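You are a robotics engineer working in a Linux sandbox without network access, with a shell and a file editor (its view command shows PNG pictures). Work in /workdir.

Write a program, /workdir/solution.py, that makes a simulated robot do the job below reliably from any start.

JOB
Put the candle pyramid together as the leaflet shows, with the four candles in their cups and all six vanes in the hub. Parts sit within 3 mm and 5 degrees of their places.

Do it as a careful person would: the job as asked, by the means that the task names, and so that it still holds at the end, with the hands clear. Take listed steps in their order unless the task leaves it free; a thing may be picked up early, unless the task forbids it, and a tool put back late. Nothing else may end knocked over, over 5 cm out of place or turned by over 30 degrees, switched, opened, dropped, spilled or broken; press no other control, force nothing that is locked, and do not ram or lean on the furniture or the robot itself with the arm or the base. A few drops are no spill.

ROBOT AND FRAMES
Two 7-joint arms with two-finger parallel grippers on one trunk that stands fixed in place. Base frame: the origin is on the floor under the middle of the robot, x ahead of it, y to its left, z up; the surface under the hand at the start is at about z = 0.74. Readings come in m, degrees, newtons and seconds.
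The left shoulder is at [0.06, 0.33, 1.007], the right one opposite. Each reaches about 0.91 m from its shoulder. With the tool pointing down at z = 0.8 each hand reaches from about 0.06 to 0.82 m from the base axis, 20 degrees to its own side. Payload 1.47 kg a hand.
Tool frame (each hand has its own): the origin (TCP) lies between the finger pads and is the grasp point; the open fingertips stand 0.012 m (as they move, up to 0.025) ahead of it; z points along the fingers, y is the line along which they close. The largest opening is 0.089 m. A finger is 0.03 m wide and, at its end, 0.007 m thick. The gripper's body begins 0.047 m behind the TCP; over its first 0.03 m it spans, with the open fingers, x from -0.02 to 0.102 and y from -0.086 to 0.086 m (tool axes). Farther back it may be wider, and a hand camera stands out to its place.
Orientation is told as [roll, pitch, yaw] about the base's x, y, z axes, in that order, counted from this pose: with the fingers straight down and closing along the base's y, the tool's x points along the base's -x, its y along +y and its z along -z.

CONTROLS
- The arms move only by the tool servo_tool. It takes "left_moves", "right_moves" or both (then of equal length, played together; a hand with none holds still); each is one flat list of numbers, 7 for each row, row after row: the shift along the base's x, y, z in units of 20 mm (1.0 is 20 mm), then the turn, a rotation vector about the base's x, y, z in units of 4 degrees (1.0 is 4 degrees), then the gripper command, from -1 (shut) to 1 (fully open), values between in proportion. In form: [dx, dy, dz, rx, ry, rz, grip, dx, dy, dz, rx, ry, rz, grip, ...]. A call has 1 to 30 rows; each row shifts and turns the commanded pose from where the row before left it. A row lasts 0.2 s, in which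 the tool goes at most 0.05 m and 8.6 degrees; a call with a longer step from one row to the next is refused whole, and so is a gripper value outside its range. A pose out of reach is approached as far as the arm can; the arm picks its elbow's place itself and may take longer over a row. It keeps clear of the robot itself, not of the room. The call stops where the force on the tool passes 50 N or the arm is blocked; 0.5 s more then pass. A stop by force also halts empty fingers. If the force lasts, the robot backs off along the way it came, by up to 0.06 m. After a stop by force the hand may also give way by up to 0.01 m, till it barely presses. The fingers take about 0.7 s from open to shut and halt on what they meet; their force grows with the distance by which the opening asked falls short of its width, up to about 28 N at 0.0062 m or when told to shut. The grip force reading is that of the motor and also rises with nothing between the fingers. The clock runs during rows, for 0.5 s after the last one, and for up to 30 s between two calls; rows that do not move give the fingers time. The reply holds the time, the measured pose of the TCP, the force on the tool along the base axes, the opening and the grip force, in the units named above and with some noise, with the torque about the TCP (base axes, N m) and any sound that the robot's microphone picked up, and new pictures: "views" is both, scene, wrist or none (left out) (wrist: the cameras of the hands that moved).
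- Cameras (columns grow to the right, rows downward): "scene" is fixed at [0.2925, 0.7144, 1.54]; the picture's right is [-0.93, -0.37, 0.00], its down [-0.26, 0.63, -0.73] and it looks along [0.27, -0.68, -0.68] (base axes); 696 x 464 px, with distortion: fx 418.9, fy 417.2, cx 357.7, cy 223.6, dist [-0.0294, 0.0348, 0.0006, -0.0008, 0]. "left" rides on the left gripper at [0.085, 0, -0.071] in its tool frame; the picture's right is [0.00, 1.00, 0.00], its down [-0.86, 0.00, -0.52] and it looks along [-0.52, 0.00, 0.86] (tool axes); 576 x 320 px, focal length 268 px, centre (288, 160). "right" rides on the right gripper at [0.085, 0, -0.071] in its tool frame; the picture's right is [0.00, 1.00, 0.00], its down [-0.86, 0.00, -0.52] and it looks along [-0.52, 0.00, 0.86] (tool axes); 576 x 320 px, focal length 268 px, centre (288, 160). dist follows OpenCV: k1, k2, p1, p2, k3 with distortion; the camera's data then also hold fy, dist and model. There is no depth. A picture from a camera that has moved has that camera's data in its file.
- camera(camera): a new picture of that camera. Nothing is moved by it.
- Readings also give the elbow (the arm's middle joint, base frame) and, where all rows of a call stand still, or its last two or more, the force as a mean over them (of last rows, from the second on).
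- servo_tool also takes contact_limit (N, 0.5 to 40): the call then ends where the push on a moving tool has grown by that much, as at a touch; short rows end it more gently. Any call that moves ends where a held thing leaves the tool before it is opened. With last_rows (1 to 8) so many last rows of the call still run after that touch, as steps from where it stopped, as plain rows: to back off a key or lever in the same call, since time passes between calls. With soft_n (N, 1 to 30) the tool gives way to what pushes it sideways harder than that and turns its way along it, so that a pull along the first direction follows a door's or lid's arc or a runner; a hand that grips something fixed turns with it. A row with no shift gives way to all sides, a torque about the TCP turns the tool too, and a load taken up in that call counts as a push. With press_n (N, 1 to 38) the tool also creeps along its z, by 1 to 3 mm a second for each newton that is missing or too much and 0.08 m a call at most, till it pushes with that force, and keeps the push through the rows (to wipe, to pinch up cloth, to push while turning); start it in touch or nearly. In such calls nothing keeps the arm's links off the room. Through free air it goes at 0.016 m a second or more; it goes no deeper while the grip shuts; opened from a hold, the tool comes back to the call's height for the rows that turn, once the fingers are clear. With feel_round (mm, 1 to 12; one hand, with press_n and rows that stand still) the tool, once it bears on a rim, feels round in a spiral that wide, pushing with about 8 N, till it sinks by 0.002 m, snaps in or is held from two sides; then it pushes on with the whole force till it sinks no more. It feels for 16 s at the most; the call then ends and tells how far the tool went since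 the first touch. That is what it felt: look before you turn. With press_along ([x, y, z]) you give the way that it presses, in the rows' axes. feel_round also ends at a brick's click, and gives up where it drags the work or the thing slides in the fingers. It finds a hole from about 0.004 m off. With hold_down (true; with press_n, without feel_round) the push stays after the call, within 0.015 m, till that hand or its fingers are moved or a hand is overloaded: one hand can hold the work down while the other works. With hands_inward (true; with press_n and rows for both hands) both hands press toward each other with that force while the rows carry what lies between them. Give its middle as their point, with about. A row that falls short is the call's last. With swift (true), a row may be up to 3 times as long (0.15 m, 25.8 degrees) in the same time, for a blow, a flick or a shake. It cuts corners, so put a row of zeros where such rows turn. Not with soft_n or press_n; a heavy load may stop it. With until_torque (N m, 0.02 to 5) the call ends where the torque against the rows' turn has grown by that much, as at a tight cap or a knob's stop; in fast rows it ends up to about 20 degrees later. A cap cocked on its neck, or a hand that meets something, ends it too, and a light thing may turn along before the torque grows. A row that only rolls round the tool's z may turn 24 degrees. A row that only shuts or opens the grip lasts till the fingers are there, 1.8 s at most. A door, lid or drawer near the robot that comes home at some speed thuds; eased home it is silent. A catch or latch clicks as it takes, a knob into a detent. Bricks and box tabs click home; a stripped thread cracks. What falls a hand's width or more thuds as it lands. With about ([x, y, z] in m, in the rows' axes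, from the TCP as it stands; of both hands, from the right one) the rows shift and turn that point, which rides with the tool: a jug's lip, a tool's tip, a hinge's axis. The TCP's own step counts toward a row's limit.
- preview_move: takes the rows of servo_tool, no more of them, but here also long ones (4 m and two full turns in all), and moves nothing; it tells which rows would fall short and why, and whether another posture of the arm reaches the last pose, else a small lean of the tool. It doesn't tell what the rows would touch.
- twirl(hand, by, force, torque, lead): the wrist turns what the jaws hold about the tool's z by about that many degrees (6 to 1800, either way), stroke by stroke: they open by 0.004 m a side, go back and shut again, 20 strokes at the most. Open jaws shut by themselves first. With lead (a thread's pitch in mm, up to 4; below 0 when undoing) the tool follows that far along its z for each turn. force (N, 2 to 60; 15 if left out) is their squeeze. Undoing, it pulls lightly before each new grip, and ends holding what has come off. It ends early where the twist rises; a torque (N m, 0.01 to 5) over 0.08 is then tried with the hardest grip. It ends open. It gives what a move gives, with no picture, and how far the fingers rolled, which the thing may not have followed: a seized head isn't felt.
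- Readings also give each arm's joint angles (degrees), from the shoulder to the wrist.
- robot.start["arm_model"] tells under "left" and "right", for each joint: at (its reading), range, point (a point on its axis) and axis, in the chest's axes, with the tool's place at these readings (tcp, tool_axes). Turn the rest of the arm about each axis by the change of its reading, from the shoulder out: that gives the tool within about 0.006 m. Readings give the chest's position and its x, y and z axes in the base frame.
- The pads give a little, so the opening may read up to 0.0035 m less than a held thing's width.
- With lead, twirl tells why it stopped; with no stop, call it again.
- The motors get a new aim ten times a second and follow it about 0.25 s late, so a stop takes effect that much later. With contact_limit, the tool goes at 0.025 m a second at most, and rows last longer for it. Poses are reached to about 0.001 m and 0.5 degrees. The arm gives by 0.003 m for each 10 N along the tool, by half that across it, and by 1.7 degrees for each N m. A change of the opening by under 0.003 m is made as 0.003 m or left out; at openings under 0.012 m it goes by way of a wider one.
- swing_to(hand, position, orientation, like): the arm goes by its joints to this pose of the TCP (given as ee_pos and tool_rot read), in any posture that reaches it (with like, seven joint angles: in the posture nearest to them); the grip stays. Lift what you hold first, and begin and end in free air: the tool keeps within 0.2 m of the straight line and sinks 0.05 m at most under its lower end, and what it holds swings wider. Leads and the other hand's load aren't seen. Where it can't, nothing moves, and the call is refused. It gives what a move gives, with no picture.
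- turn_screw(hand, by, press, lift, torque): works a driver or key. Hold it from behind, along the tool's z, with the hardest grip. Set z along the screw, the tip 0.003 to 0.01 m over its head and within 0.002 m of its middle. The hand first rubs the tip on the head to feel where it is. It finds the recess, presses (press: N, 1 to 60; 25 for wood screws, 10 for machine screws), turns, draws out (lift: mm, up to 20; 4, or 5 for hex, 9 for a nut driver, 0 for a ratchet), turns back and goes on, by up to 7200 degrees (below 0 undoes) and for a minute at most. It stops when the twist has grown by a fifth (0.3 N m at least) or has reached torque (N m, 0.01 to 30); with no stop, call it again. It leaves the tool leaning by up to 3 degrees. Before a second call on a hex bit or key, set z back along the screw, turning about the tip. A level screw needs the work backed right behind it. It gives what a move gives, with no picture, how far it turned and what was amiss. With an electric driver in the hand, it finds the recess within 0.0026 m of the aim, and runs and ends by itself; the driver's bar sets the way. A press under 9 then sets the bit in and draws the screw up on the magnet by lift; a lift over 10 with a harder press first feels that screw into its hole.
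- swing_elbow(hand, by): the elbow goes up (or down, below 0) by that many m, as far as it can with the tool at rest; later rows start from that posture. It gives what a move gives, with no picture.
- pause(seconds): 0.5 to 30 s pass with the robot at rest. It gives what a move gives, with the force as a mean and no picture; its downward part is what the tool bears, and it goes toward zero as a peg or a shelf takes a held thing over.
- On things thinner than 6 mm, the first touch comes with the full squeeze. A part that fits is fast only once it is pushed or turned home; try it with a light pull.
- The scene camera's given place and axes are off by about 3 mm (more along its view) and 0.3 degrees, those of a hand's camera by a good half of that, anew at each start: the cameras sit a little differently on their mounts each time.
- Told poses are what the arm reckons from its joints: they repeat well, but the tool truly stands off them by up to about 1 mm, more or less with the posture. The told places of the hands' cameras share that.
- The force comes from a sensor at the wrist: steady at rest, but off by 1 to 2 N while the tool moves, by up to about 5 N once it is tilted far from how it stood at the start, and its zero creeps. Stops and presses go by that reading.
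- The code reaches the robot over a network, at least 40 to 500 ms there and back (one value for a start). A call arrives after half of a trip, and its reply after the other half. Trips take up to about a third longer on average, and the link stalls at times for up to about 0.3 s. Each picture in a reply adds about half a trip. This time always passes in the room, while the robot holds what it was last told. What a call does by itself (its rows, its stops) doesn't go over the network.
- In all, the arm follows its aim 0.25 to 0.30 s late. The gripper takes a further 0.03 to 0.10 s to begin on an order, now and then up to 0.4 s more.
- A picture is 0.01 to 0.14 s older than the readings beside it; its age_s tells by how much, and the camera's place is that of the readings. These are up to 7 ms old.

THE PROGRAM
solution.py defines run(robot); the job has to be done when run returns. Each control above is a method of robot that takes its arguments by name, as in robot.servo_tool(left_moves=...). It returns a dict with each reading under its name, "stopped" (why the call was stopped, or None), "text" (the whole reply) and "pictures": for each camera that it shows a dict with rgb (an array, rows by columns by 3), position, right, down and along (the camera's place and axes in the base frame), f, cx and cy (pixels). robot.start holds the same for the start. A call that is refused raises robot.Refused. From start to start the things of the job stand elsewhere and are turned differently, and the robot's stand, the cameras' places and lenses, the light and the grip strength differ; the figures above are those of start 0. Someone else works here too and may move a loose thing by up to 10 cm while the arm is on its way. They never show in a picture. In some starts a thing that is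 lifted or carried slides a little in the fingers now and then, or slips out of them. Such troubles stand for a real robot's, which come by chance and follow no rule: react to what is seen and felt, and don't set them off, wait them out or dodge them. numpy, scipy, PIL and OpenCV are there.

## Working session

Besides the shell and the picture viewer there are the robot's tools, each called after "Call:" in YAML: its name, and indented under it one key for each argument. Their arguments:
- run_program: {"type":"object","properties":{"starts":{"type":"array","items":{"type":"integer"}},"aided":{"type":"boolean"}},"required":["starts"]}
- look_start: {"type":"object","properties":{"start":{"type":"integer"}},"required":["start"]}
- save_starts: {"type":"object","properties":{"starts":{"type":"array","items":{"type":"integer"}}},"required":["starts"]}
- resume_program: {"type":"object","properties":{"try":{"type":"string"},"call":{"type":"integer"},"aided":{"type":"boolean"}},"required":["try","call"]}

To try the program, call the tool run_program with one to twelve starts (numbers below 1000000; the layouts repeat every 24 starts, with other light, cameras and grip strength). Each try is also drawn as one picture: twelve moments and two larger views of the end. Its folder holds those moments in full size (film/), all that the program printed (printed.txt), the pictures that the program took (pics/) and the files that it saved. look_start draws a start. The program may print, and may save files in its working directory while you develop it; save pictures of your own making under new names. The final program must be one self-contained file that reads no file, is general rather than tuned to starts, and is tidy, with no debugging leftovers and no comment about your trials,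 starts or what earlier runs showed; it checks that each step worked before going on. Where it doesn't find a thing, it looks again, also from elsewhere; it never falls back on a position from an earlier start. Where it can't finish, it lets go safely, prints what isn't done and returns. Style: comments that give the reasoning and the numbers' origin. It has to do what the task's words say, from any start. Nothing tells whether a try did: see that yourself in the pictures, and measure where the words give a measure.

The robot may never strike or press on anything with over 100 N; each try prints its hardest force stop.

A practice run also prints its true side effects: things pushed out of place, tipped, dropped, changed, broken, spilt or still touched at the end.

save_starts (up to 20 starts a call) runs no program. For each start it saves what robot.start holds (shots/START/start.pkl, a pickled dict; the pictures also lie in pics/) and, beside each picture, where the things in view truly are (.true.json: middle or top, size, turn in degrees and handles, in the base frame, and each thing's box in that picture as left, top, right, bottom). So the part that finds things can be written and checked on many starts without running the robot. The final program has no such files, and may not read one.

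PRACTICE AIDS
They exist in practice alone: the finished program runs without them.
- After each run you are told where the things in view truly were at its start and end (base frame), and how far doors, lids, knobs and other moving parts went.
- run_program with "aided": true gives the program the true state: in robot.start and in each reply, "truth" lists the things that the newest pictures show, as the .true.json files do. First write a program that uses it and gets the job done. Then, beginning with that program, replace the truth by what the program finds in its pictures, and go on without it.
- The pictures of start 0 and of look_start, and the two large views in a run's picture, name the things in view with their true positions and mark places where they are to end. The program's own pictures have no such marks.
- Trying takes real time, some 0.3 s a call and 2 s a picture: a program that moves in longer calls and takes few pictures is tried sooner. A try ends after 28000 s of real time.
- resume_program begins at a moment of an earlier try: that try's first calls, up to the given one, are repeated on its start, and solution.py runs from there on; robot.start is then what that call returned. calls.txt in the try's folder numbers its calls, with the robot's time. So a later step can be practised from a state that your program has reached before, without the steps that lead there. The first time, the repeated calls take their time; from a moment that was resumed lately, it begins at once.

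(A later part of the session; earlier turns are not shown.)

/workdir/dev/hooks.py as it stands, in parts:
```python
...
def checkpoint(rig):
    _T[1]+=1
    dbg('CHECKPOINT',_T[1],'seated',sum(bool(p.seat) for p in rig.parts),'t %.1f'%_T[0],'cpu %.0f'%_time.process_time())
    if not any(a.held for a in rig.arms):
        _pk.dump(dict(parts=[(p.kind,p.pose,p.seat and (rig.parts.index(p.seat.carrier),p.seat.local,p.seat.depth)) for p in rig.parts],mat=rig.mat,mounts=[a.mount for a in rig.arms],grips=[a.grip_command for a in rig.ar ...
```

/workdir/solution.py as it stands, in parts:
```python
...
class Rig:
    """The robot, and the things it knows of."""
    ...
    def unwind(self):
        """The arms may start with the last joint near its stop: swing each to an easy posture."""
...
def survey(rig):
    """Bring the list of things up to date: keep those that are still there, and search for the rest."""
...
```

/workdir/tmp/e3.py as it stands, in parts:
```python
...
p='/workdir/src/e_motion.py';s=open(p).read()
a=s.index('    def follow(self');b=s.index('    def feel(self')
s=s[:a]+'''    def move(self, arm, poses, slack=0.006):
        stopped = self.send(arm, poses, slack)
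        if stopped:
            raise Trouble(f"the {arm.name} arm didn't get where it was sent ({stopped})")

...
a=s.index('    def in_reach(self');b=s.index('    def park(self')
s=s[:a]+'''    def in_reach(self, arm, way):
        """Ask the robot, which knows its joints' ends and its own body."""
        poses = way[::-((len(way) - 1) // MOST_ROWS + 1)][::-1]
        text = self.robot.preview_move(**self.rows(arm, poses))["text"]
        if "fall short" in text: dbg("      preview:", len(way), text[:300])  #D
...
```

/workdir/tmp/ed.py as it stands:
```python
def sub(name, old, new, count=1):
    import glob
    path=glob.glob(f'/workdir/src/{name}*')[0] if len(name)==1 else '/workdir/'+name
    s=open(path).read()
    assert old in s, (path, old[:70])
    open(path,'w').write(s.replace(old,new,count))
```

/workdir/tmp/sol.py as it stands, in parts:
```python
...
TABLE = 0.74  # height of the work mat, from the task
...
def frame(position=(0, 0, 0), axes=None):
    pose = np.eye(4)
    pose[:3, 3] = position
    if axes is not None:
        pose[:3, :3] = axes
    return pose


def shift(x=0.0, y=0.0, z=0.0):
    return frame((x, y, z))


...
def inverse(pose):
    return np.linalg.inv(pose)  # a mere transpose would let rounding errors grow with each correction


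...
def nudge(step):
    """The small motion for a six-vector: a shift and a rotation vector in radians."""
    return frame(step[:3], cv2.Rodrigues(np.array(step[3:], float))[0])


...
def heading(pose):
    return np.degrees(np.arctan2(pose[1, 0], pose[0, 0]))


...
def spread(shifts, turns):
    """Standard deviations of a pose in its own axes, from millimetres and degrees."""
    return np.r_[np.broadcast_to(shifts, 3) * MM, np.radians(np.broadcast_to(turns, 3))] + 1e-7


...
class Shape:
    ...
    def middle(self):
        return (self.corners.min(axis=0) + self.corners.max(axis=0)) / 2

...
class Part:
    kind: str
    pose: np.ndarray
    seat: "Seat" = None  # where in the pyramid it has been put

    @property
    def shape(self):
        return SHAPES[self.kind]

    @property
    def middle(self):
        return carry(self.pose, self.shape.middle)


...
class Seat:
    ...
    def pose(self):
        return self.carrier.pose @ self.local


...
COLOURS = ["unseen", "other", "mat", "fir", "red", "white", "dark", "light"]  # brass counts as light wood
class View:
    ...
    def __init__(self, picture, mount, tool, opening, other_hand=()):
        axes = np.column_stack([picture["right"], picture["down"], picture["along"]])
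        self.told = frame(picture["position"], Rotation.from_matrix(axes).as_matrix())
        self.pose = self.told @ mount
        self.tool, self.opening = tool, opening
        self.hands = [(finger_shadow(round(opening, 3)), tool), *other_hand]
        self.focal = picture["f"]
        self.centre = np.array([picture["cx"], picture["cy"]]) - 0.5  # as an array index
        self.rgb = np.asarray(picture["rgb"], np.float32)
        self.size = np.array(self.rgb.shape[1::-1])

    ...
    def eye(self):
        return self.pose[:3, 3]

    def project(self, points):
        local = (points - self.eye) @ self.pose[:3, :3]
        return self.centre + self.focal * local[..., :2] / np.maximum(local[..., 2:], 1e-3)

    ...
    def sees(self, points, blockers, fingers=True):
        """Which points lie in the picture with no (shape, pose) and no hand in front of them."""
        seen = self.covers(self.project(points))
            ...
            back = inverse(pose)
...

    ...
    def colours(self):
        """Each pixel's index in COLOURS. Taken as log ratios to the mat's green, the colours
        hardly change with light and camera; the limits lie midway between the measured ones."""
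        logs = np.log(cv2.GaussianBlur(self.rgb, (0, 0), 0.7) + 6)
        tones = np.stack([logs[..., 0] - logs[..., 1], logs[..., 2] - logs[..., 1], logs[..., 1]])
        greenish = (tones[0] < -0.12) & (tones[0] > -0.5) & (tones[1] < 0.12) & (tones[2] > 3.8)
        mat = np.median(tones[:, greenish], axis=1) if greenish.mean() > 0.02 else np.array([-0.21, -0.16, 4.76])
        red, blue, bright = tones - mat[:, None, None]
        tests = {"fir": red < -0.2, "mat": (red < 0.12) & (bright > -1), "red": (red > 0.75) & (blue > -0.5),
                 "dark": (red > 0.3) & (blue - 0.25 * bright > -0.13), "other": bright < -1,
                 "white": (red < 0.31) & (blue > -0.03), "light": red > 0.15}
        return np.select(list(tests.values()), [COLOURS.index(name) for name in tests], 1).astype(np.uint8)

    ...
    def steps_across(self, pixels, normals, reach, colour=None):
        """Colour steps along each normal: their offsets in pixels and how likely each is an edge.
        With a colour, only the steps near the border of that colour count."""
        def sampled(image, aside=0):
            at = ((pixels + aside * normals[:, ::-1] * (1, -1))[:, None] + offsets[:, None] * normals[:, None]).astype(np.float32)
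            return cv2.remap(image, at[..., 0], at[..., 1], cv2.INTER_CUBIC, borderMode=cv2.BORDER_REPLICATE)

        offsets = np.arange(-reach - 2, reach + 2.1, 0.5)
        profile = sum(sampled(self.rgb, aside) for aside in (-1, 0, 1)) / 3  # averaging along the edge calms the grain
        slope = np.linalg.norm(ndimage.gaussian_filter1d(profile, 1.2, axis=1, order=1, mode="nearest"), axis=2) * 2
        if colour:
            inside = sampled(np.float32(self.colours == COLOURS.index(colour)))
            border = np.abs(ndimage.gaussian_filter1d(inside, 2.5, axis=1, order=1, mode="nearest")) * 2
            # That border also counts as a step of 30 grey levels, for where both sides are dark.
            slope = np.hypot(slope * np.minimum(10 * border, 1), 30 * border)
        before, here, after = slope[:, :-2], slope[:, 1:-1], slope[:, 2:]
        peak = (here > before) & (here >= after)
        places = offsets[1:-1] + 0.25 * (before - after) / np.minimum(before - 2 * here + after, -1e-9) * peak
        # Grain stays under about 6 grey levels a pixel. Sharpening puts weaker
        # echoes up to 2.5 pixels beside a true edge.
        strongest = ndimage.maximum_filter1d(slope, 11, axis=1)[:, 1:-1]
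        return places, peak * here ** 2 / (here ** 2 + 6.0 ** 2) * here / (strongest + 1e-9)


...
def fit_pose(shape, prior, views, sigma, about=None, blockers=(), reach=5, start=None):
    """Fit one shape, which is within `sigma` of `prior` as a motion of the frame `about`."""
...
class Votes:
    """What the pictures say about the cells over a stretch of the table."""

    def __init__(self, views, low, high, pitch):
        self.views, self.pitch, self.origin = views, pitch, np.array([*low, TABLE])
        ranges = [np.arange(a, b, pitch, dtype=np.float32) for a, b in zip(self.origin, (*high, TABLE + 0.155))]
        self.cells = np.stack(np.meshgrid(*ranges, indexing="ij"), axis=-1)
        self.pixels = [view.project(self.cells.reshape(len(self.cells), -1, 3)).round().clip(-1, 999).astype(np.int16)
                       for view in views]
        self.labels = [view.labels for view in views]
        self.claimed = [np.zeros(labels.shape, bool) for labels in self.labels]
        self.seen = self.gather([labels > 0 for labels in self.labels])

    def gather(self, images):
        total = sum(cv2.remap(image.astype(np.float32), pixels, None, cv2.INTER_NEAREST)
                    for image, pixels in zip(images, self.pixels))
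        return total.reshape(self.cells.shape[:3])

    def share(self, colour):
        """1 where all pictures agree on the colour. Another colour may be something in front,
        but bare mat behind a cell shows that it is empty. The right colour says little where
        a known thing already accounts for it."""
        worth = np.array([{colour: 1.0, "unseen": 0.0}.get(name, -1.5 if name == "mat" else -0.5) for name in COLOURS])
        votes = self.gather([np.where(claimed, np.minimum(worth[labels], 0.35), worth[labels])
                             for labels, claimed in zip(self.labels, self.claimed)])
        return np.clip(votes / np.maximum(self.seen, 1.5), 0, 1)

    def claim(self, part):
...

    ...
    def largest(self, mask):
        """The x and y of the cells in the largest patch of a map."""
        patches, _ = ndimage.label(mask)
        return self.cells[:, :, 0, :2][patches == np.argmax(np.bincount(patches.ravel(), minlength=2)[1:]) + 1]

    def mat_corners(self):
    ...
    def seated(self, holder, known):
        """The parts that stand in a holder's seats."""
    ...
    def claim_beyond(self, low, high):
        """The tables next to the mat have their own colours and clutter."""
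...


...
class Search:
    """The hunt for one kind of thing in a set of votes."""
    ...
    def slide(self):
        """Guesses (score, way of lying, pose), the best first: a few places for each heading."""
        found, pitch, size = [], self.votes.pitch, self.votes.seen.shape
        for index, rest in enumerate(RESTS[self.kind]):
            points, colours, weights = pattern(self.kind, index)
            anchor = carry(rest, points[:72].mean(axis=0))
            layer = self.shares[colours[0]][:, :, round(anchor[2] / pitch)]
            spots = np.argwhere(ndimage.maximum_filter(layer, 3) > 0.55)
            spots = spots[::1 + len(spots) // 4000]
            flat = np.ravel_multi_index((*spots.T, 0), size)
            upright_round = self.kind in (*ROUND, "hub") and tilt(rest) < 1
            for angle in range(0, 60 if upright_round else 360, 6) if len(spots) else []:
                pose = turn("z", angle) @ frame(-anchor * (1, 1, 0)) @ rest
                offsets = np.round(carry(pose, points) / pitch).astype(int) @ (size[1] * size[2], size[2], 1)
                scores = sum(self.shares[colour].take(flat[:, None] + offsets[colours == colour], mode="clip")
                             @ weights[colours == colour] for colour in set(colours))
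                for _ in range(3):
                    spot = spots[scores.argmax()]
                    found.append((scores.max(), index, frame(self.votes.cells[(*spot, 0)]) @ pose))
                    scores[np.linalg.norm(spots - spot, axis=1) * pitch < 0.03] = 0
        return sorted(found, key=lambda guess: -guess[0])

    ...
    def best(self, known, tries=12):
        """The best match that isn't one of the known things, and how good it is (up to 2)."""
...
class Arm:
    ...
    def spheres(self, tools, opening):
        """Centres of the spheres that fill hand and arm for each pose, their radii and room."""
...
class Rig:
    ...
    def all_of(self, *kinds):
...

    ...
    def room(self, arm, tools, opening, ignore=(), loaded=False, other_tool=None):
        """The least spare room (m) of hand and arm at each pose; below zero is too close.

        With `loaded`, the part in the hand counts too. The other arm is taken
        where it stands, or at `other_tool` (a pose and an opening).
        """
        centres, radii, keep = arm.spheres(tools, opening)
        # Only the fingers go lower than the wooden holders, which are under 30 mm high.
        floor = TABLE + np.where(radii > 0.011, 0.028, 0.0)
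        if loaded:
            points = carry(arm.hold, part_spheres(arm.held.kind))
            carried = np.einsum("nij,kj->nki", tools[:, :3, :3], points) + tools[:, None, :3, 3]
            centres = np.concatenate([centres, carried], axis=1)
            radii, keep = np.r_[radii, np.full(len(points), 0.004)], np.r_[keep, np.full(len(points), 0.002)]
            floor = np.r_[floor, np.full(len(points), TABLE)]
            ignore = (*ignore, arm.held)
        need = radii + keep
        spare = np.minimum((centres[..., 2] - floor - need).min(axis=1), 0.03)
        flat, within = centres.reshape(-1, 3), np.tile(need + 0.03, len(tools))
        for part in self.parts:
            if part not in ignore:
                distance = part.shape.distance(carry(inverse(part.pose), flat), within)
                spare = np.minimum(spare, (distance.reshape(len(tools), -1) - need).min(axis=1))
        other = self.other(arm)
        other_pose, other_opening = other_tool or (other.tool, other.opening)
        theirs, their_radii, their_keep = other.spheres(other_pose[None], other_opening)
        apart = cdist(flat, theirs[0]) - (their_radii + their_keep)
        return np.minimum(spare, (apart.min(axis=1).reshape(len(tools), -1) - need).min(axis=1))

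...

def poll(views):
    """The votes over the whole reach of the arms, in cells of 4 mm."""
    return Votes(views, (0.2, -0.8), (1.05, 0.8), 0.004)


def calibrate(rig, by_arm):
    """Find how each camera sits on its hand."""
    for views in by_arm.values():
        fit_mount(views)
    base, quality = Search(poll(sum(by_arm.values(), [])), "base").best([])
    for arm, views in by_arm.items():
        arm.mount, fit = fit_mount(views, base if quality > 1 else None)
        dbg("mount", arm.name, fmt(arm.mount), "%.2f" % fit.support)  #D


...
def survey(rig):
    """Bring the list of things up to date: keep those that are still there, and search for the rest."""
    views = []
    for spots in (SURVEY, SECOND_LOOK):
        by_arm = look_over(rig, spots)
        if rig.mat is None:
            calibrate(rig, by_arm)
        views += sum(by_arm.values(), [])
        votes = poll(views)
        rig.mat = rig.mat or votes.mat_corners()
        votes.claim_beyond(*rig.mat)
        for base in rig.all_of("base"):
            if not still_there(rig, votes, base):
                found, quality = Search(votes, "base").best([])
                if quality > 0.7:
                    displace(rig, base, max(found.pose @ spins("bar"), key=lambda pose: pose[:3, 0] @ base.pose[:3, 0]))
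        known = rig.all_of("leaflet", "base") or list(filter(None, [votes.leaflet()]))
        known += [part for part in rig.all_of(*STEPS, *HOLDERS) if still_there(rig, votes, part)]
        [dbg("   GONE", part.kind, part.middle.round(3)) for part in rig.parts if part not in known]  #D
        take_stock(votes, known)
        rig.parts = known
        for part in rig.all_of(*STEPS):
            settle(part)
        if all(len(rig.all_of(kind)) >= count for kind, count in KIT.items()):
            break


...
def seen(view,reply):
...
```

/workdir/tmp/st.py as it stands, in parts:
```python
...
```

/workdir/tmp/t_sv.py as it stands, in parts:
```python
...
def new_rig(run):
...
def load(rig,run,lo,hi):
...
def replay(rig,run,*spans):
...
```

View /workdir/tmp/v.png

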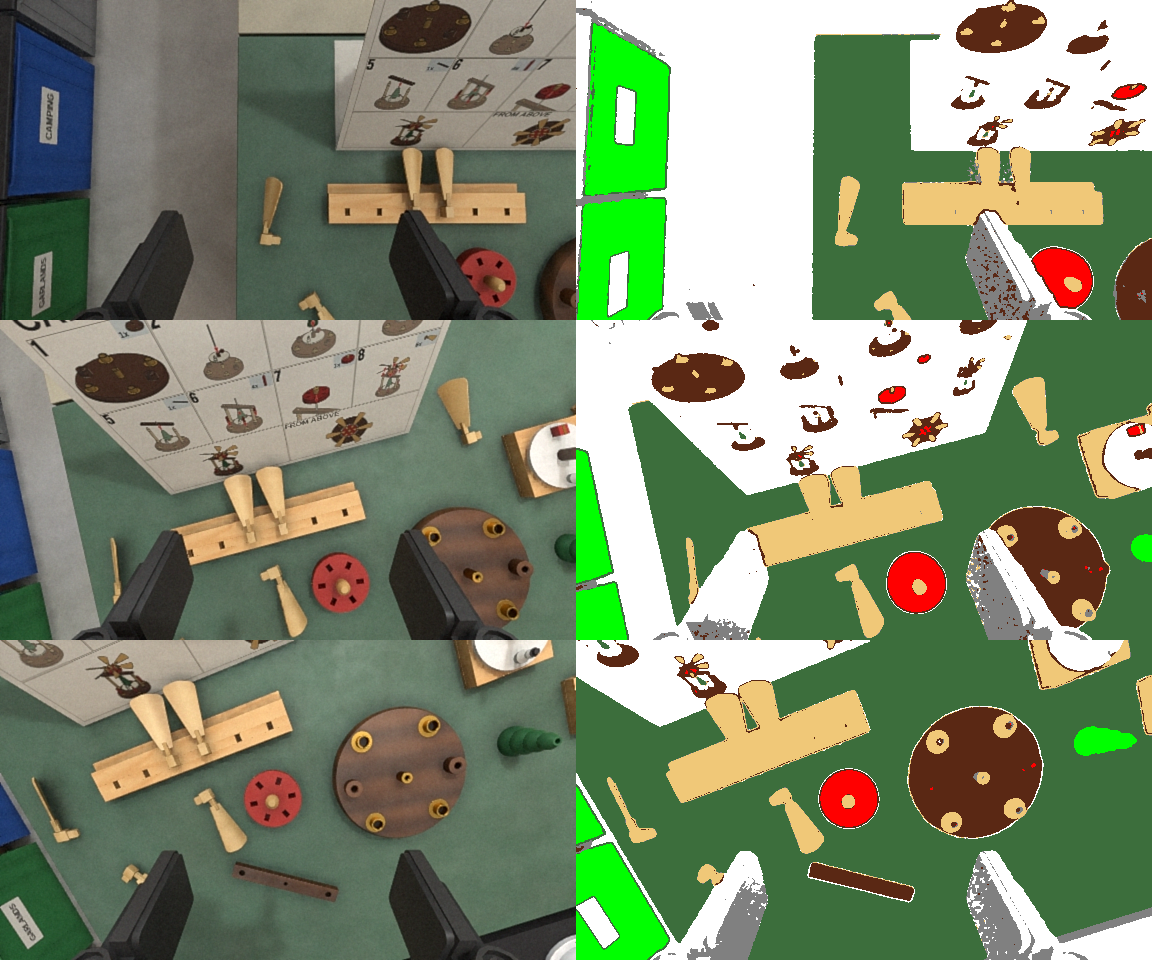

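```bash
cd /workdir && sed -n 40,62p runs/029_start1008/calls.txt | tr '\n' ';'; cat > tmp/x.py <<'E'
import sys;sys.path.insert(0,'/workdir/tmp')
import t_sv
from t_sv import *
import os;os.chdir('/tmp')
sol.dbg=lambda *a: print(*a) if any(k in ' '.join(map(str,a)) for k in ('rack','seat vane','mount','found vane','found base')) and 'fit' not in a[0] else None
for o in (0.0886,0.0890,0.0884):
    t_sv.FULL_OPENING=o;print('==',o)
    rig=new_rig('029_start1008');replay(rig,'029_start1008',(1,60))
    print([ (p.kind,p.pose[:3,3].round(3),round(heading(p.pose))) for p in rig.all_of('leaflet')],rig.mat)
E
python3 tmp/x.py
```

```text
40 55.4 s preview_move;41 58.2 s servo_tool;42 58.6 s camera;43 59.2 s preview_move;44 61.5 s servo_tool;45 61.9 s camera;46 62.4 s preview_move;47 64.7 s servo_tool;48 65.1 s camera;49 65.7 s preview_move;50 69.6 s servo_tool;51 96.1 s servo_tool;52 96.6 s preview_move;53 99.2 s servo_tool;54 99.6 s camera;55 100.2 s preview_move;56 102.9 s servo_tool;57 103.3 s camera;58 103.8 s preview_move;59 106.3 s servo_tool;60 106.7 s camera;61 107.2 s preview_move;62 109.7 s servo_tool;== 0.0886
mount right [1.4, 0.4, 3.7, 0.1, 0.2, 0.0] 0.79
mount left [-1.8, -2.3, -1.8, -0.1, 0.2, 0.2] 0.76
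   found base 1.27 [ 0.531 -0.099  0.764]
      try rack 0 0.95 0.93 0.68 [0.686 0.194 0.75 ] 0 0
      try rack 0 0.90 0.91 0.41 [0.686 0.198 0.75 ] 180 0
      try rack 0 0.83 0.86 0.45 [0.686 0.23  0.75 ] 180 0
      try rack 0 0.83 0.93 0.69 [0.686 0.162 0.75 ] 0 0
      try rack 0 0.82 0.84 0.37 [0.686 0.166 0.75 ] 180 0
      try rack 0 0.81 0.85 0.71 [0.686 0.226 0.75 ] 0 0
      try rack 0 0.61 0.76 0.40 [0.683 0.259 0.75 ] 180 0
      try rack 0 0.60 0.78 0.48 [0.685 0.129 0.75 ] 0 0
      try rack 0 0.55 0.74 0.40 [0.677 0.257 0.75 ] 180 0
      try rack 0 0.52 0.76 0.47 [0.695 0.135 0.75 ] 0 0
   found rack 1.62 [0.686 0.194 0.75 ]
      seat vane 0.24 0.64 [-1.3, -3.5, -0.8, 0.5, 2.6, 2.8]
      seat vane 0.21 0.66 [-0.7, -1.3, -0.4, -1.4, 3.1, 3.1]
      seat vane 0.74 0.99 [0.1, -0.1, 0.7, -0.1, 0.1, 0.1]
      seat vane 0.79 0.99 [0.4, -0.4, 0.6, -0.6, -0.1, 0.0]
      seat vane 0.26 0.66 [-1.8, -2.4, 0.2, 0.8, 2.3, -0.3]
      seat vane 0.21 0.55 [-1.4, 1.4, 0.1, -0.2, 1.2, -0.1]
   found vane 1.78 [0.558 0.198 0.753]
   found vane 1.73 [ 0.787 -0.175  0.754]
   found vane 1.73 [0.673 0.443 0.752]
   found vane 1.67 [0.486 0.359 0.753]
[('leaflet', array([0.776, 0.13 , 0.74 ]), 0)] (array([ 0.2      , -0.6879998], dtype=float32), array([0.9759987 , 0.50400263], dtype=float32))
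== 0.089
mount right [1.4, 0.3, 3.5, 0.1, 0.2, 0.0] 0.79
mount left [-1.7, -2.4, -2.2, -0.2, 0.1, 0.2] 0.76
   found base 1.30 [ 0.531 -0.099  0.764]
      try rack 0 0.94 0.92 0.68 [0.686 0.19  0.75 ] 0 0
      try rack 0 0.91 0.91 0.42 [0.686 0.198 0.75 ] 180 0
      try rack 0 0.83 0.88 0.46 [0.686 0.23  0.75 ] 180 0
      try rack 0 0.82 0.85 0.38 [0.686 0.166 0.75 ] 180 0
      try rack 0 0.82 0.86 0.74 [0.686 0.222 0.75 ] 0 0
      try rack 0 0.81 0.79 0.55 [0.686 0.142 0.75 ] 0 0
      try rack 0 0.61 0.76 0.38 [0.683 0.259 0.75 ] 180 0
   found rack 1.61 [0.685 0.194 0.75 ]
      seat vane 0.22 0.65 [-1.4, 2.0, -0.1, 1.9, 3.3, -1.3]
      seat vane 0.21 0.66 [-0.4, -1.4, -0.3, -2.1, 3.9, 2.7]
      seat vane 0.75 0.99 [0.0, -0.1, 1.1, -0.1, 0.1, 0.0]
      seat vane 0.79 0.99 [0.4, -0.4, 0.8, -0.6, -0.2, 0.1]
      seat vane 0.26 0.67 [-1.9, -2.4, 0.2, 0.9, 1.9, -0.2]
      seat vane 0.21 0.56 [-1.6, 1.5, 0.2, -0.2, 0.7, -0.1]
   found vane 1.77 [0.558 0.199 0.753]
   found vane 1.74 [ 0.787 -0.175  0.754]
   found vane 1.73 [0.673 0.444 0.753]
   found vane 1.72 [0.485 0.36  0.754]
[('leaflet', array([0.778, 0.13 , 0.74 ]), 0)] (array([ 0.2      , -0.6879998], dtype=float32), array([0.97999865, 0.5080027 ], dtype=float32))
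== 0.0884
mount right [1.4, 0.4, 3.9, 0.1, 0.2, 0.0] 0.79
mount left [-1.8, -2.2, -1.5, -0.1, 0.2, 0.2] 0.76
   found base 1.29 [ 0.531 -0.099  0.764]
      try rack 0 0.95 0.92 0.68 [0.686 0.19  0.75 ] 0 0
      try rack 0 0.92 0.91 0.42 [0.686 0.194 0.75 ] 180 0
      try rack 0 0.83 0.88 0.39 [0.686 0.226 0.75 ] 180 0
      try rack 0 0.82 0.84 0.37 [0.686 0.162 0.75 ] 180 0
      try rack 0 0.82 0.87 0.63 [0.686 0.222 0.75 ] 0 0
      try rack 0 0.81 0.78 0.55 [0.686 0.142 0.75 ] 0 0
      try rack 0 0.59 0.72 0.39 [0.683 0.263 0.75 ] 180 0
      try rack 0 0.55 0.72 0.39 [0.677 0.265 0.75 ] 180 0
   found rack 1.61 [0.686 0.193 0.75 ]
      seat vane 0.24 0.64 [-1.3, -3.2, -0.7, 0.1, 2.8, 2.4]
      seat vane 0.21 0.66 [-0.2, -0.9, -0.3, -2.6, 5.4, 2.3]
      seat vane 0.74 0.99 [0.1, 0.0, 0.7, -0.2, 0.1, 0.1]
      seat vane 0.79 0.99 [0.4, -0.3, 0.4, -0.7, 0.0, 0.0]
      seat vane 0.27 0.67 [-1.8, -2.0, 0.2, 1.1, 2.9, -0.7]
      seat vane 0.22 0.54 [-1.2, 0.2, 0.6, -1.4, 1.7, 0.6]
   found vane 1.77 [0.558 0.198 0.752]
   found vane 1.73 [0.673 0.443 0.752]
   found vane 1.73 [ 0.788 -0.175  0.754]
   found vane 1.66 [0.485 0.359 0.752]
[('leaflet', array([0.778, 0.13 , 0.74 ]), 0)] (array([ 0.2      , -0.6879998], dtype=float32), array([0.97999865, 0.50400263], dtype=float32))
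```

```bash
cd /workdir && cat > tmp/x.py <<'E'
import sys;sys.path.insert(0,'/workdir/tmp')
from t_sv import *
import os;os.chdir('/tmp')
sol.dbg=lambda *a: None
for run in ('029_start1008','029_start1003'):
    rig=new_rig(run);by=load(rig,run,1,60);by={a:v[:6] for a,v in by.items()};calibrate(rig,by)
    views=sum(by.values(),[]);votes=poll(views)
    things=[Search(votes,k).best([])[0] for k in ('base','hub','bar')]
    for v in views:
        out=[]
        for p in things:
            if v.sees(p.middle[None],[])[0]:
                f=fit_pose(p.shape,p.pose,[v],spread((4,4,0.01),0.01),frame(p.middle),reach=6)
                out.append('%s %s %.2f'%(p.kind,(f.unknowns[:2]*1000).round(1),f.support))
        print(run,v.number,' | '.join(out))
E
python3 tmp/x.py; cat tmp/t_find.py | head -50; cat tmp/data.py
```

```text
029_start1008 15 base [0.8 0.7] 0.79
029_start1008 18 base [0.8 0.6] 0.77
029_start1008 22 
029_start1008 25 base [0.7 0.3] 0.74 | hub [1.4 1.7] 0.68
029_start1008 29 base [0.6 0.3] 0.75 | hub [1.6 2. ] 0.69 | bar [1.2 2.1] 0.94
029_start1008 32 base [0.8 0.4] 0.78 | bar [1.5 1.8] 0.94
029_start1008 39 hub [ 0.  -0.5] 0.64 | bar [-0.3 -0.4] 0.80
029_start1008 43 hub [ 0.2 -0.9] 0.71 | bar [ 0.3 -0.5] 0.86
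029_start1008 47 
029_start1008 50 base [-1.7 -0.8] 0.69 | hub [-0.4 -0.2] 0.68
029_start1008 54 base [-1.6 -0.9] 0.69 | hub [-0.3 -0.1] 0.67 | bar [-0.5  0.3] 0.92
029_start1008 57 base [-1.2 -0.6] 0.71 | hub [ 0.3 -0.1] 0.62 | bar [ 0.2 -0.1] 0.84
029_start1003 15 base [0.2 0.2] 0.76
029_start1003 18 base [0.3 0.4] 0.72
029_start1003 22 
029_start1003 25 base [0.2 0.3] 0.67 | hub [1.8 2.4] 0.93 | bar [2.1 1.4] 0.93
029_start1003 29 base [0.6 0.3] 0.69 | hub [2.3 2.2] 0.93 | bar [2.4 1.4] 0.87
029_start1003 32 base [0.2 0.3] 0.72 | bar [2.4 1.1] 0.87
029_start1003 39 hub [ 0.5 -0.7] 0.87 | bar [ 0.2 -0.3] 0.79
029_start1003 43 hub [ 0.6 -0.1] 0.90
029_start1003 46 
029_start1003 50 hub [-0.   0.1] 0.93
029_start1003 54 base [-2.3 -1. ] 0.57 | hub [-0.1  0.3] 0.91 | bar [-0.2 -0.1] 0.86
029_start1003 57 base [-2.5 -1.2] 0.60 | hub [-0.1 -0.3] 0.90 | bar [-0.1 -0.5] 0.75
from data import *
import time,sol
NAME={'pyramid base':'base','turntable':'turntable','wooden fir tree':'tree','pillar':'pillar','bridge bar':'bar','candle':'candle','vane hub':'hub','vane':'vane'}
def draw(view,parts,s=1):
    im=cv2.resize(view.rgb[...,::-1].astype(np.uint8),None,fx=s,fy=s,interpolation=cv2.INTER_CUBIC)
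    for p in parts:
        px=view.project(carry(p.pose,view.edges_of(p.shape,p.pose,[])[0]))
        for u,v in (px+.5)*s-.5: im[int(round(v)),int(round(u))]=(255,255,0)
    return im
def calibrated(s):
    V,T,st=load(s);b=[t for t in T if t['name']=='pyramid base'][0]
    base=Part('base',shift(*b['centre'][:2],TABLE)@turn('z',b['yaw']))
    for h in ('right','left'):
        W=[v for v in V if v.hand==h];fit_mount(W);fit_mount(W,base)
    return V,T,st
if __name__=='__main__':
  for s in map(int,sys.argv[1:]):
    sol._LOG=open(f'find{s}.txt','w')
    V,T,_=calibrated(s);t0=time.time()
    votes=Votes(V,(0.2,-0.8),(1.05,0.8),0.004);mat=votes.mat_corners();votes.claim_beyond(*mat)
    parts=[votes.leaflet()]
    take_stock(votes,parts)
    out=[];used=set()
    for t in T:
        k=NAME.get(t['name'])
        if not k: continue
        d=min([(np.linalg.norm(p.middle-t['centre']),i) for i,p in enumerate(parts) if p.kind==k],default=(1,0))
        if d[0]>.02: out.append('MISS '+k+str(t['centre']));continue
        p=parts[d[1]];used.add(d[1]);dy=(heading(p.pose)-t['yaw']);per={'base':180,'bar':180,'hub':60,'vane':360}.get(k,1e-3);dy=(dy+per/2)%per-per/2;dt=tilt(p.pose)-t['tilt']
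        if d[0]>.0042 or abs(dy)>3 or abs(dt)>3: out.append('%s e%.0f dy%.0f dt%.0f'%(k,d[0]*1000,dy,dt))
    out+=['+%s%s t%.0f'%(p.kind,p.middle[:2].round(2),tilt(p.pose)) if p.kind in KIT else p.kind[:3]+('(%.3f %.3f h%.0f)'%(*p.pose[:2,3],heading(p.pose)) if p.kind=='leaflet' else '') for i,p in enumerate(parts) if i not in used]
    print(s,'%.0fs'%(time.time()-t0),len(parts),'; '.join(out),flush=True)
    pickle.dump(([(p.kind,p.pose) for p in parts],mat),open(f'parts{s}.pkl','wb'))
    mont([draw(V[i],parts,1) for i in (1,2,8,9)],'m1.png',2,1)
import sys,pickle,glob,json
sys.path.insert(0,'/workdir/tmp')
from sol import *
from util import hcat,vcat,mont
def load(s):
    L=pickle.load(open(glob.glob(f'/workdir/runs/01[01]_start{s}/log.pkl')[0],'rb'))
    V=[View(v['pic'],np.eye(4),v['tool'],v['opening']) for v in L['views']]
    for v,w in zip(V,L['views']): v.hand=w['hand']
    T={}
    for v in L['views']:
        tr=v['truth']
        for t in (tr['things'] if isinstance(tr,dict) else tr) or []: T[(t['name'],tuple(np.round(t['centre'],2)))]=t
    return V,list(T.values()),L['start']
def ortho(V,z=0.75,res=0.002):
    X,Y=np.meshgrid(np.arange(1.08,0.18,-res),np.arange(0.72,-0.72,-res),indexing='ij')
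    P=np.stack([X,Y,np.full_like(X,z)],-1).reshape(-1,3);best=np.full(len(P),9.);out=np.zeros((len(P),3),np.uint8)
    for v in V:
        px=v.project(P);ok=v.covers(px)
        ok&=~((px[:,1]>195)&(np.abs(px[:,0]-288)>80))
        d=np.where(ok,np.linalg.norm(P[:,:2]-v.eye[:2],axis=1),9)
        b=d<best;best[b]=d[b];q=px[b].round().astype(int);out[b]=v.rgb[q[:,1],q[:,0],::-1]
    return out.reshape(*X.shape,3)
```

```bash
cd /workdir && python3 - <<'E'
import sys; sys.path.insert(0,'tmp')
from ed import sub
sub('d','''    """What the pictures say about the cells over a stretch of the table."""

    def __init__(self, views, low, high, pitch):
        self.views, self.pitch, self.origin = views, pitch, np.array([*low, TABLE])
        ranges = [np.arange(a, b, pitch, dtype=np.float32) for a, b in zip(self.origin, (*high, TABLE + 0.155))]
        self.cells = np.stack(np.meshgrid(*ranges, indexing="ij"), axis=-1)
        self.pixels = [view.project(self.cells.reshape(len(self.cells), -1, 3)).round().clip(-1, 999).astype(np.int16)
                       for view in views]
        self.labels''','''    """What the pictures say about the cells over the table, as far as the arms reach."""
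    origin, pitch, size = np.array([0.2, -0.8, TABLE]), 0.004, (213, 400, 39)

    def __init__(self, views):
        self.views = views
        self.labels''')
sub('d','''        total = sum(cv2.remap(image.astype(np.float32), pixels, None, cv2.INTER_NEAREST)
                    for image, pixels in zip(images, self.pixels))
        return total.reshape(self.cells.shape[:3])
''','''        """For each cell, the sum of what these images, one for each view, hold at its pixel."""
        layers = np.zeros((self.size[2], *self.size[:2]), np.float32)
        for view, image in zip(self.views, map(np.float32, images)):
            x, y, z, corner = (view.projection @ frame(self.origin, self.pitch * np.eye(3))).T
            for level, layer in enumerate(layers):
                layer += cv2.warpPerspective(image, np.c_[y, x, corner + level * z], layer.shape[::-1],
                                             flags=cv2.INTER_NEAREST | cv2.WARP_INVERSE_MAP)
        return np.ascontiguousarray(layers.transpose(1, 2, 0))
''')
sub('d','''        votes = self.gather([np.where(claimed, np.minimum(worth[labels], 0.35), worth[labels])
                             for labels, claimed in zip(self.labels, self.claimed)])
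''','''        votes = self.gather(np.where(claimed, np.minimum(worth[labels], 0.35), worth[labels])
                            for labels, claimed in zip(self.labels, self.claimed))
''')
sub('d','''        return self.cells[:, :, 0, :2][patches == np.argmax(np.bincount(patches.ravel(), minlength=2)[1:]) + 1]
''','''        largest = np.argmax(np.bincount(patches.ravel(), minlength=2)[1:]) + 1
        return np.float32(self.origin[:2] + self.pitch * np.argwhere(patches == largest))
''')
sub('d','self.votes.pitch, self.votes.seen.shape','self.votes.pitch, self.votes.size')
sub('d','frame(self.votes.cells[(*spot, 0)]) @ pose','frame(self.votes.origin) @ shift(*spot * pitch) @ pose')
sub('g','''def poll(views):
    """The votes over the whole reach of the arms, in cells of 4 mm."""
    return Votes(views, (0.2, -0.8), (1.05, 0.8), 0.004)


''','')
sub('g','Search(poll(sum(','Search(Votes(sum(')
sub('g','votes = poll(views)','votes = Votes(views)')
sub('c','''    def project(self, points):''','''    @property
    def projection(self):
        """The 3 x 4 matrix that takes points of the room to pixels."""
        return np.c_[self.focal * np.eye(3, 2), [*self.centre, 1]] @ inverse(self.pose)[:3]

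    def project(self, points):''')
sub('c','self.rgb = np.asarray(picture["rgb"], np.float32)','self.rgb = np.asarray(picture["rgb"])')
sub('c','cv2.GaussianBlur(self.rgb, (0, 0), 0.7)','cv2.GaussianBlur(np.float32(self.rgb), (0, 0), 0.7)')
sub('c','return cv2.remap(image, at[..., 0]','return cv2.remap(np.float32(image), at[..., 0]')
sub('c','sampled(np.float32(self.colours == COLOURS.index(colour)))','sampled(self.colours == COLOURS.index(colour))')
sub('e','''        centres, radii, keep = arm.spheres(tools, opening)
        # Only''','''        if len(tools) > 100:  # in batches, to keep the tables of distances small
            return np.concatenate([self.room(arm, half, opening, ignore, loaded, other_tool)
                                   for half in np.array_split(tools, 2)])
        centres, radii, keep = arm.spheres(tools, opening)
        # Only''')
E
python3 build.py && python3 tmp/t_sv.py 029_start1008 1-60,61-110 | tail -12; python3 -c "import cv2;print(cv2.__version__,cv2.getNumThreads())"; cat tmp/t_seat.py
```

```text
      seat vane 0.21 0.55 [-1.4, 1.5, 0.1, -0.3, 1.0, -0.1]
   found pillar block 1.63 [ 0.734 -0.425  0.751]
      seat pillar 0.80 1.00 [-0.2, 0.0, 0.4, -0.1, 0.0, 0.0]
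      seat pillar 0.77 1.00 [-0.4, -0.2, 0.1, -0.2, 0.1, 0.0]
   found candle block 1.61 [ 0.539 -0.42   0.751]
   found rest 0.42 [0.496 0.346 0.754]
   found rest 0.42 [0.496 0.346 0.754]
   found vane 1.78 [0.558 0.199 0.753]
   found vane 1.74 [ 0.787 -0.175  0.754]
   found vane 1.73 [0.673 0.444 0.753]
   found vane 1.71 [0.485 0.359 0.753]
rss 182 cpu 20.8
4.12.0 2
import sys,time
sys.path.insert(0,'/workdir/tmp')
import sol
from st import *
sol.dbg=lambda *a:None
for n in map(int,sys.argv[2:]):
    rig=state(sys.argv[1],n)
    for a in rig.arms: a.tool=a.rest
    kind=next(iter(missing(rig)))
    loose=[p for p in rig.all_of(kind) if not p.seat];seats=free_seats(rig,kind)
    t=time.time()
    P=Planner(rig,loose[0],seats);pl=P.plans(loose)
    print('base',rig.one('base').pose[:3,3].round(3),heading(rig.one('base').pose),[fmt(p.pose) for p in loose],time.time()-t,{a.name:min(P.placing[a].values()) for a in rig.arms})
    for p in list(pl)[:12]:
        tool=p.part.pose@p.grip.tool;T=np.array([tool,backed_off(tool)]);po=p.arm.posture(T)
        print(p.arm.name,round(p.price,2),p.part.middle.round(3),fmt(p.grip.tool),bool(p.second),p.stop is not None,tool[:3,2].round(2),po.strain.round(2),po.wrist.round(2)[1],po.elbow.round(2)[1],rig.room(p.arm,T,0.015,ignore=[p.part]))
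        o=rig.other(p.arm);c,r,k=p.arm.spheres(T,.015);c2,r2,k2=o.spheres(o.rest[None],.08)
        print((cdist(c[1],c2[0])-r[:,None]-r2).min())
```

```bash
cd /workdir && cat tmp/src_029/*.py dev/hooks.py > solution.py && cat >> solution.py <<'E'

def run(robot):
    rig=Rig(robot);rig.unwind();survey(rig);checkpoint(rig);print(len(rig.all_of('vane')),'vanes')
E
```

```text
(no output)
```

Call:
run_program:
  starts: [1008]
  aided: true

```text
start 1008: the program ran to its end; ended at 70 s after 50 calls; force stops 0; side effects: none; picture: runs/030_start1008/film.png
truly, at the start (base frame, m): pyramid base middle [0.532, -0.1, 0.764], turned -97.0 degrees; turntable middle [0.677, -0.291, 0.854], turned -89.0 degrees; wooden fir tree middle [0.518, -0.291, 0.777], turned 148.0 degrees; pillar middle [0.725, -0.403, 0.825], turned -65.0 degrees; pillar middle [0.746, -0.448, 0.825], turned -65.0 degrees; bridge bar middle [0.418, 0.136, 0.747], turned 54.0 degrees; candle middle [0.517, -0.399, 0.781], turned -89.0 degrees; candle middle [0.563, -0.398, 0.781], turned -89.0 degrees; candle middle [0.518, -0.445, 0.781], turned -89.0 degrees; candle middle [0.564, -0.444, 0.781], turned -89.0 degrees; vane hub middle [0.567, 0.102, 0.765], turned -98.0 degrees; vane middle [0.676, 0.446, 0.753], turned -10.0 degrees; vane middle [0.561, 0.2, 0.753], turned -171.0 degrees; vane middle [0.723, 0.221, 0.763], turned 0.0 degrees; vane middle [0.723, 0.169, 0.763], turned 0.0 degrees; vane middle [0.488, 0.361, 0.753], turned -148.0 degrees
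truly, at the end (base frame, m): pyramid base middle [0.532, -0.1, 0.764], turned -97.0 degrees; turntable middle [0.677, -0.291, 0.854], turned -89.0 degrees; wooden fir tree middle [0.518, -0.291, 0.777], turned 148.0 degrees; pillar middle [0.725, -0.403, 0.825], turned -65.0 degrees; pillar middle [0.746, -0.448, 0.825], turned -65.0 degrees; bridge bar middle [0.418, 0.136, 0.747], turned 54.0 degrees; candle middle [0.517, -0.399, 0.781], turned -89.0 degrees; candle middle [0.563, -0.398, 0.781], turned -89.0 degrees; candle middle [0.518, -0.445, 0.781], turned -89.0 degrees; candle middle [0.564, -0.444, 0.781], turned -89.0 degrees; vane hub middle [0.567, 0.102, 0.765], turned -98.0 degrees; vane middle [0.676, 0.446, 0.753], turned -10.0 degrees; vane middle [0.561, 0.2, 0.753], turned -171.0 degrees; vane middle [0.723, 0.221, 0.763], turned 0.0 degrees; vane middle [0.723, 0.169, 0.763], turned 0.0 degrees; vane middle [0.488, 0.361, 0.753], turned -148.0 degrees
6 vanes
```

```bash
cd /workdir && python3 build.py && grep -E "rack" runs/030_start1008/log.txt | cut -c1-80; cat > tmp/x.py <<'E'
import sys;sys.path.insert(0,'/workdir/tmp')
import t_sv
from t_sv import *
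import os;os.chdir('/tmp')
sol.dbg=lambda *a: None
run='029_start1008'
rig=new_rig(run);replay(rig,run,(1,60));things=[p for p in rig.parts if p.kind in ('leaflet','base','hub','turntable','bar','candle','tree')];mat=rig.mat
r=np.random.default_rng(0)
for k in range(25):
    t_sv.FULL_OPENING=round(r.uniform(0.0885,0.0890),4)
    rig=new_rig(run);by=load(rig,run,1,60)
    for v in sum(by.values(),[]): v.told=v.pose=v.told@nudge(r.normal(size=6)*3e-5)
    calibrate(rig,by);votes=Votes(sum(by.values(),[]));votes.claim_beyond(*mat)
    for p in things: votes.claim(p)
    p,q=Search(votes,'rack').best(things)
    print(p.middle.round(3),round(heading(p.pose)),'%.2f'%q,len(votes.seated(p,things+[p])),end=' | ',flush=True)
E
python3 tmp/x.py
```

```text
      try rack 0 0.94 0.91 0.40 [0.686 0.194 0.75 ] 180 0
      try rack 0 0.94 0.93 0.72 [0.686 0.194 0.75 ] 0 0
      try rack 0 0.85 0.87 0.36 [0.686 0.226 0.75 ] 180 0
      try rack 0 0.82 0.83 0.61 [0.686 0.162 0.75 ] 0 0
      try rack 0 0.82 0.82 0.34 [0.686 0.162 0.75 ] 180 0
      try rack 0 0.81 0.89 0.64 [0.686 0.226 0.75 ] 0 0
      try rack 0 0.63 0.75 0.37 [0.687 0.267 0.75 ] 180 0
   found rack 1.65 [0.687 0.195 0.75 ]
[0.686 0.194 0.75 ] 0 1.61 2 | [0.686 0.194 0.75 ] 0 1.61 2 | [0.686 0.205 0.75 ] 0 1.61 0 | [0.685 0.194 0.75 ] 0 1.61 2 | [0.685 0.194 0.75 ] 0 1.61 2 | [0.686 0.205 0.75 ] 0 1.60 0 | [0.686 0.204 0.75 ] 0 1.61 0 | [0.686 0.193 0.75 ] 0 1.61 2 | [0.686 0.193 0.75 ] 0 1.62 2 | [0.686 0.193 0.75 ] 0 1.61 2 | [0.686 0.193 0.75 ] 0 1.61 2 | [0.686 0.194 0.75 ] 0 1.61 2 | [0.686 0.194 0.75 ] 0 1.60 2 | [0.686 0.205 0.75 ] 0 1.61 0 | [0.686 0.194 0.75 ] 0 1.61 2 | [0.686 0.204 0.75 ] 0 1.61 0 | [0.686 0.194 0.75 ] 0 1.62 2 | [0.686 0.205 0.75 ] 0 1.62 0 | [0.686 0.194 0.75 ] 0 1.62 2 | [0.686 0.194 0.75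 ] 0 1.61 2 | [0.686 0.205 0.749] 0 1.61 0 | [0.686 0.193 0.75 ] 0 1.61 2 | [0.686 0.193 0.75 ] 0 1.61 2 | [0.686 0.193 0.75 ] 0 1.62 2 | [0.686 0.193 0.75 ] 0 1.61 2 | 
```

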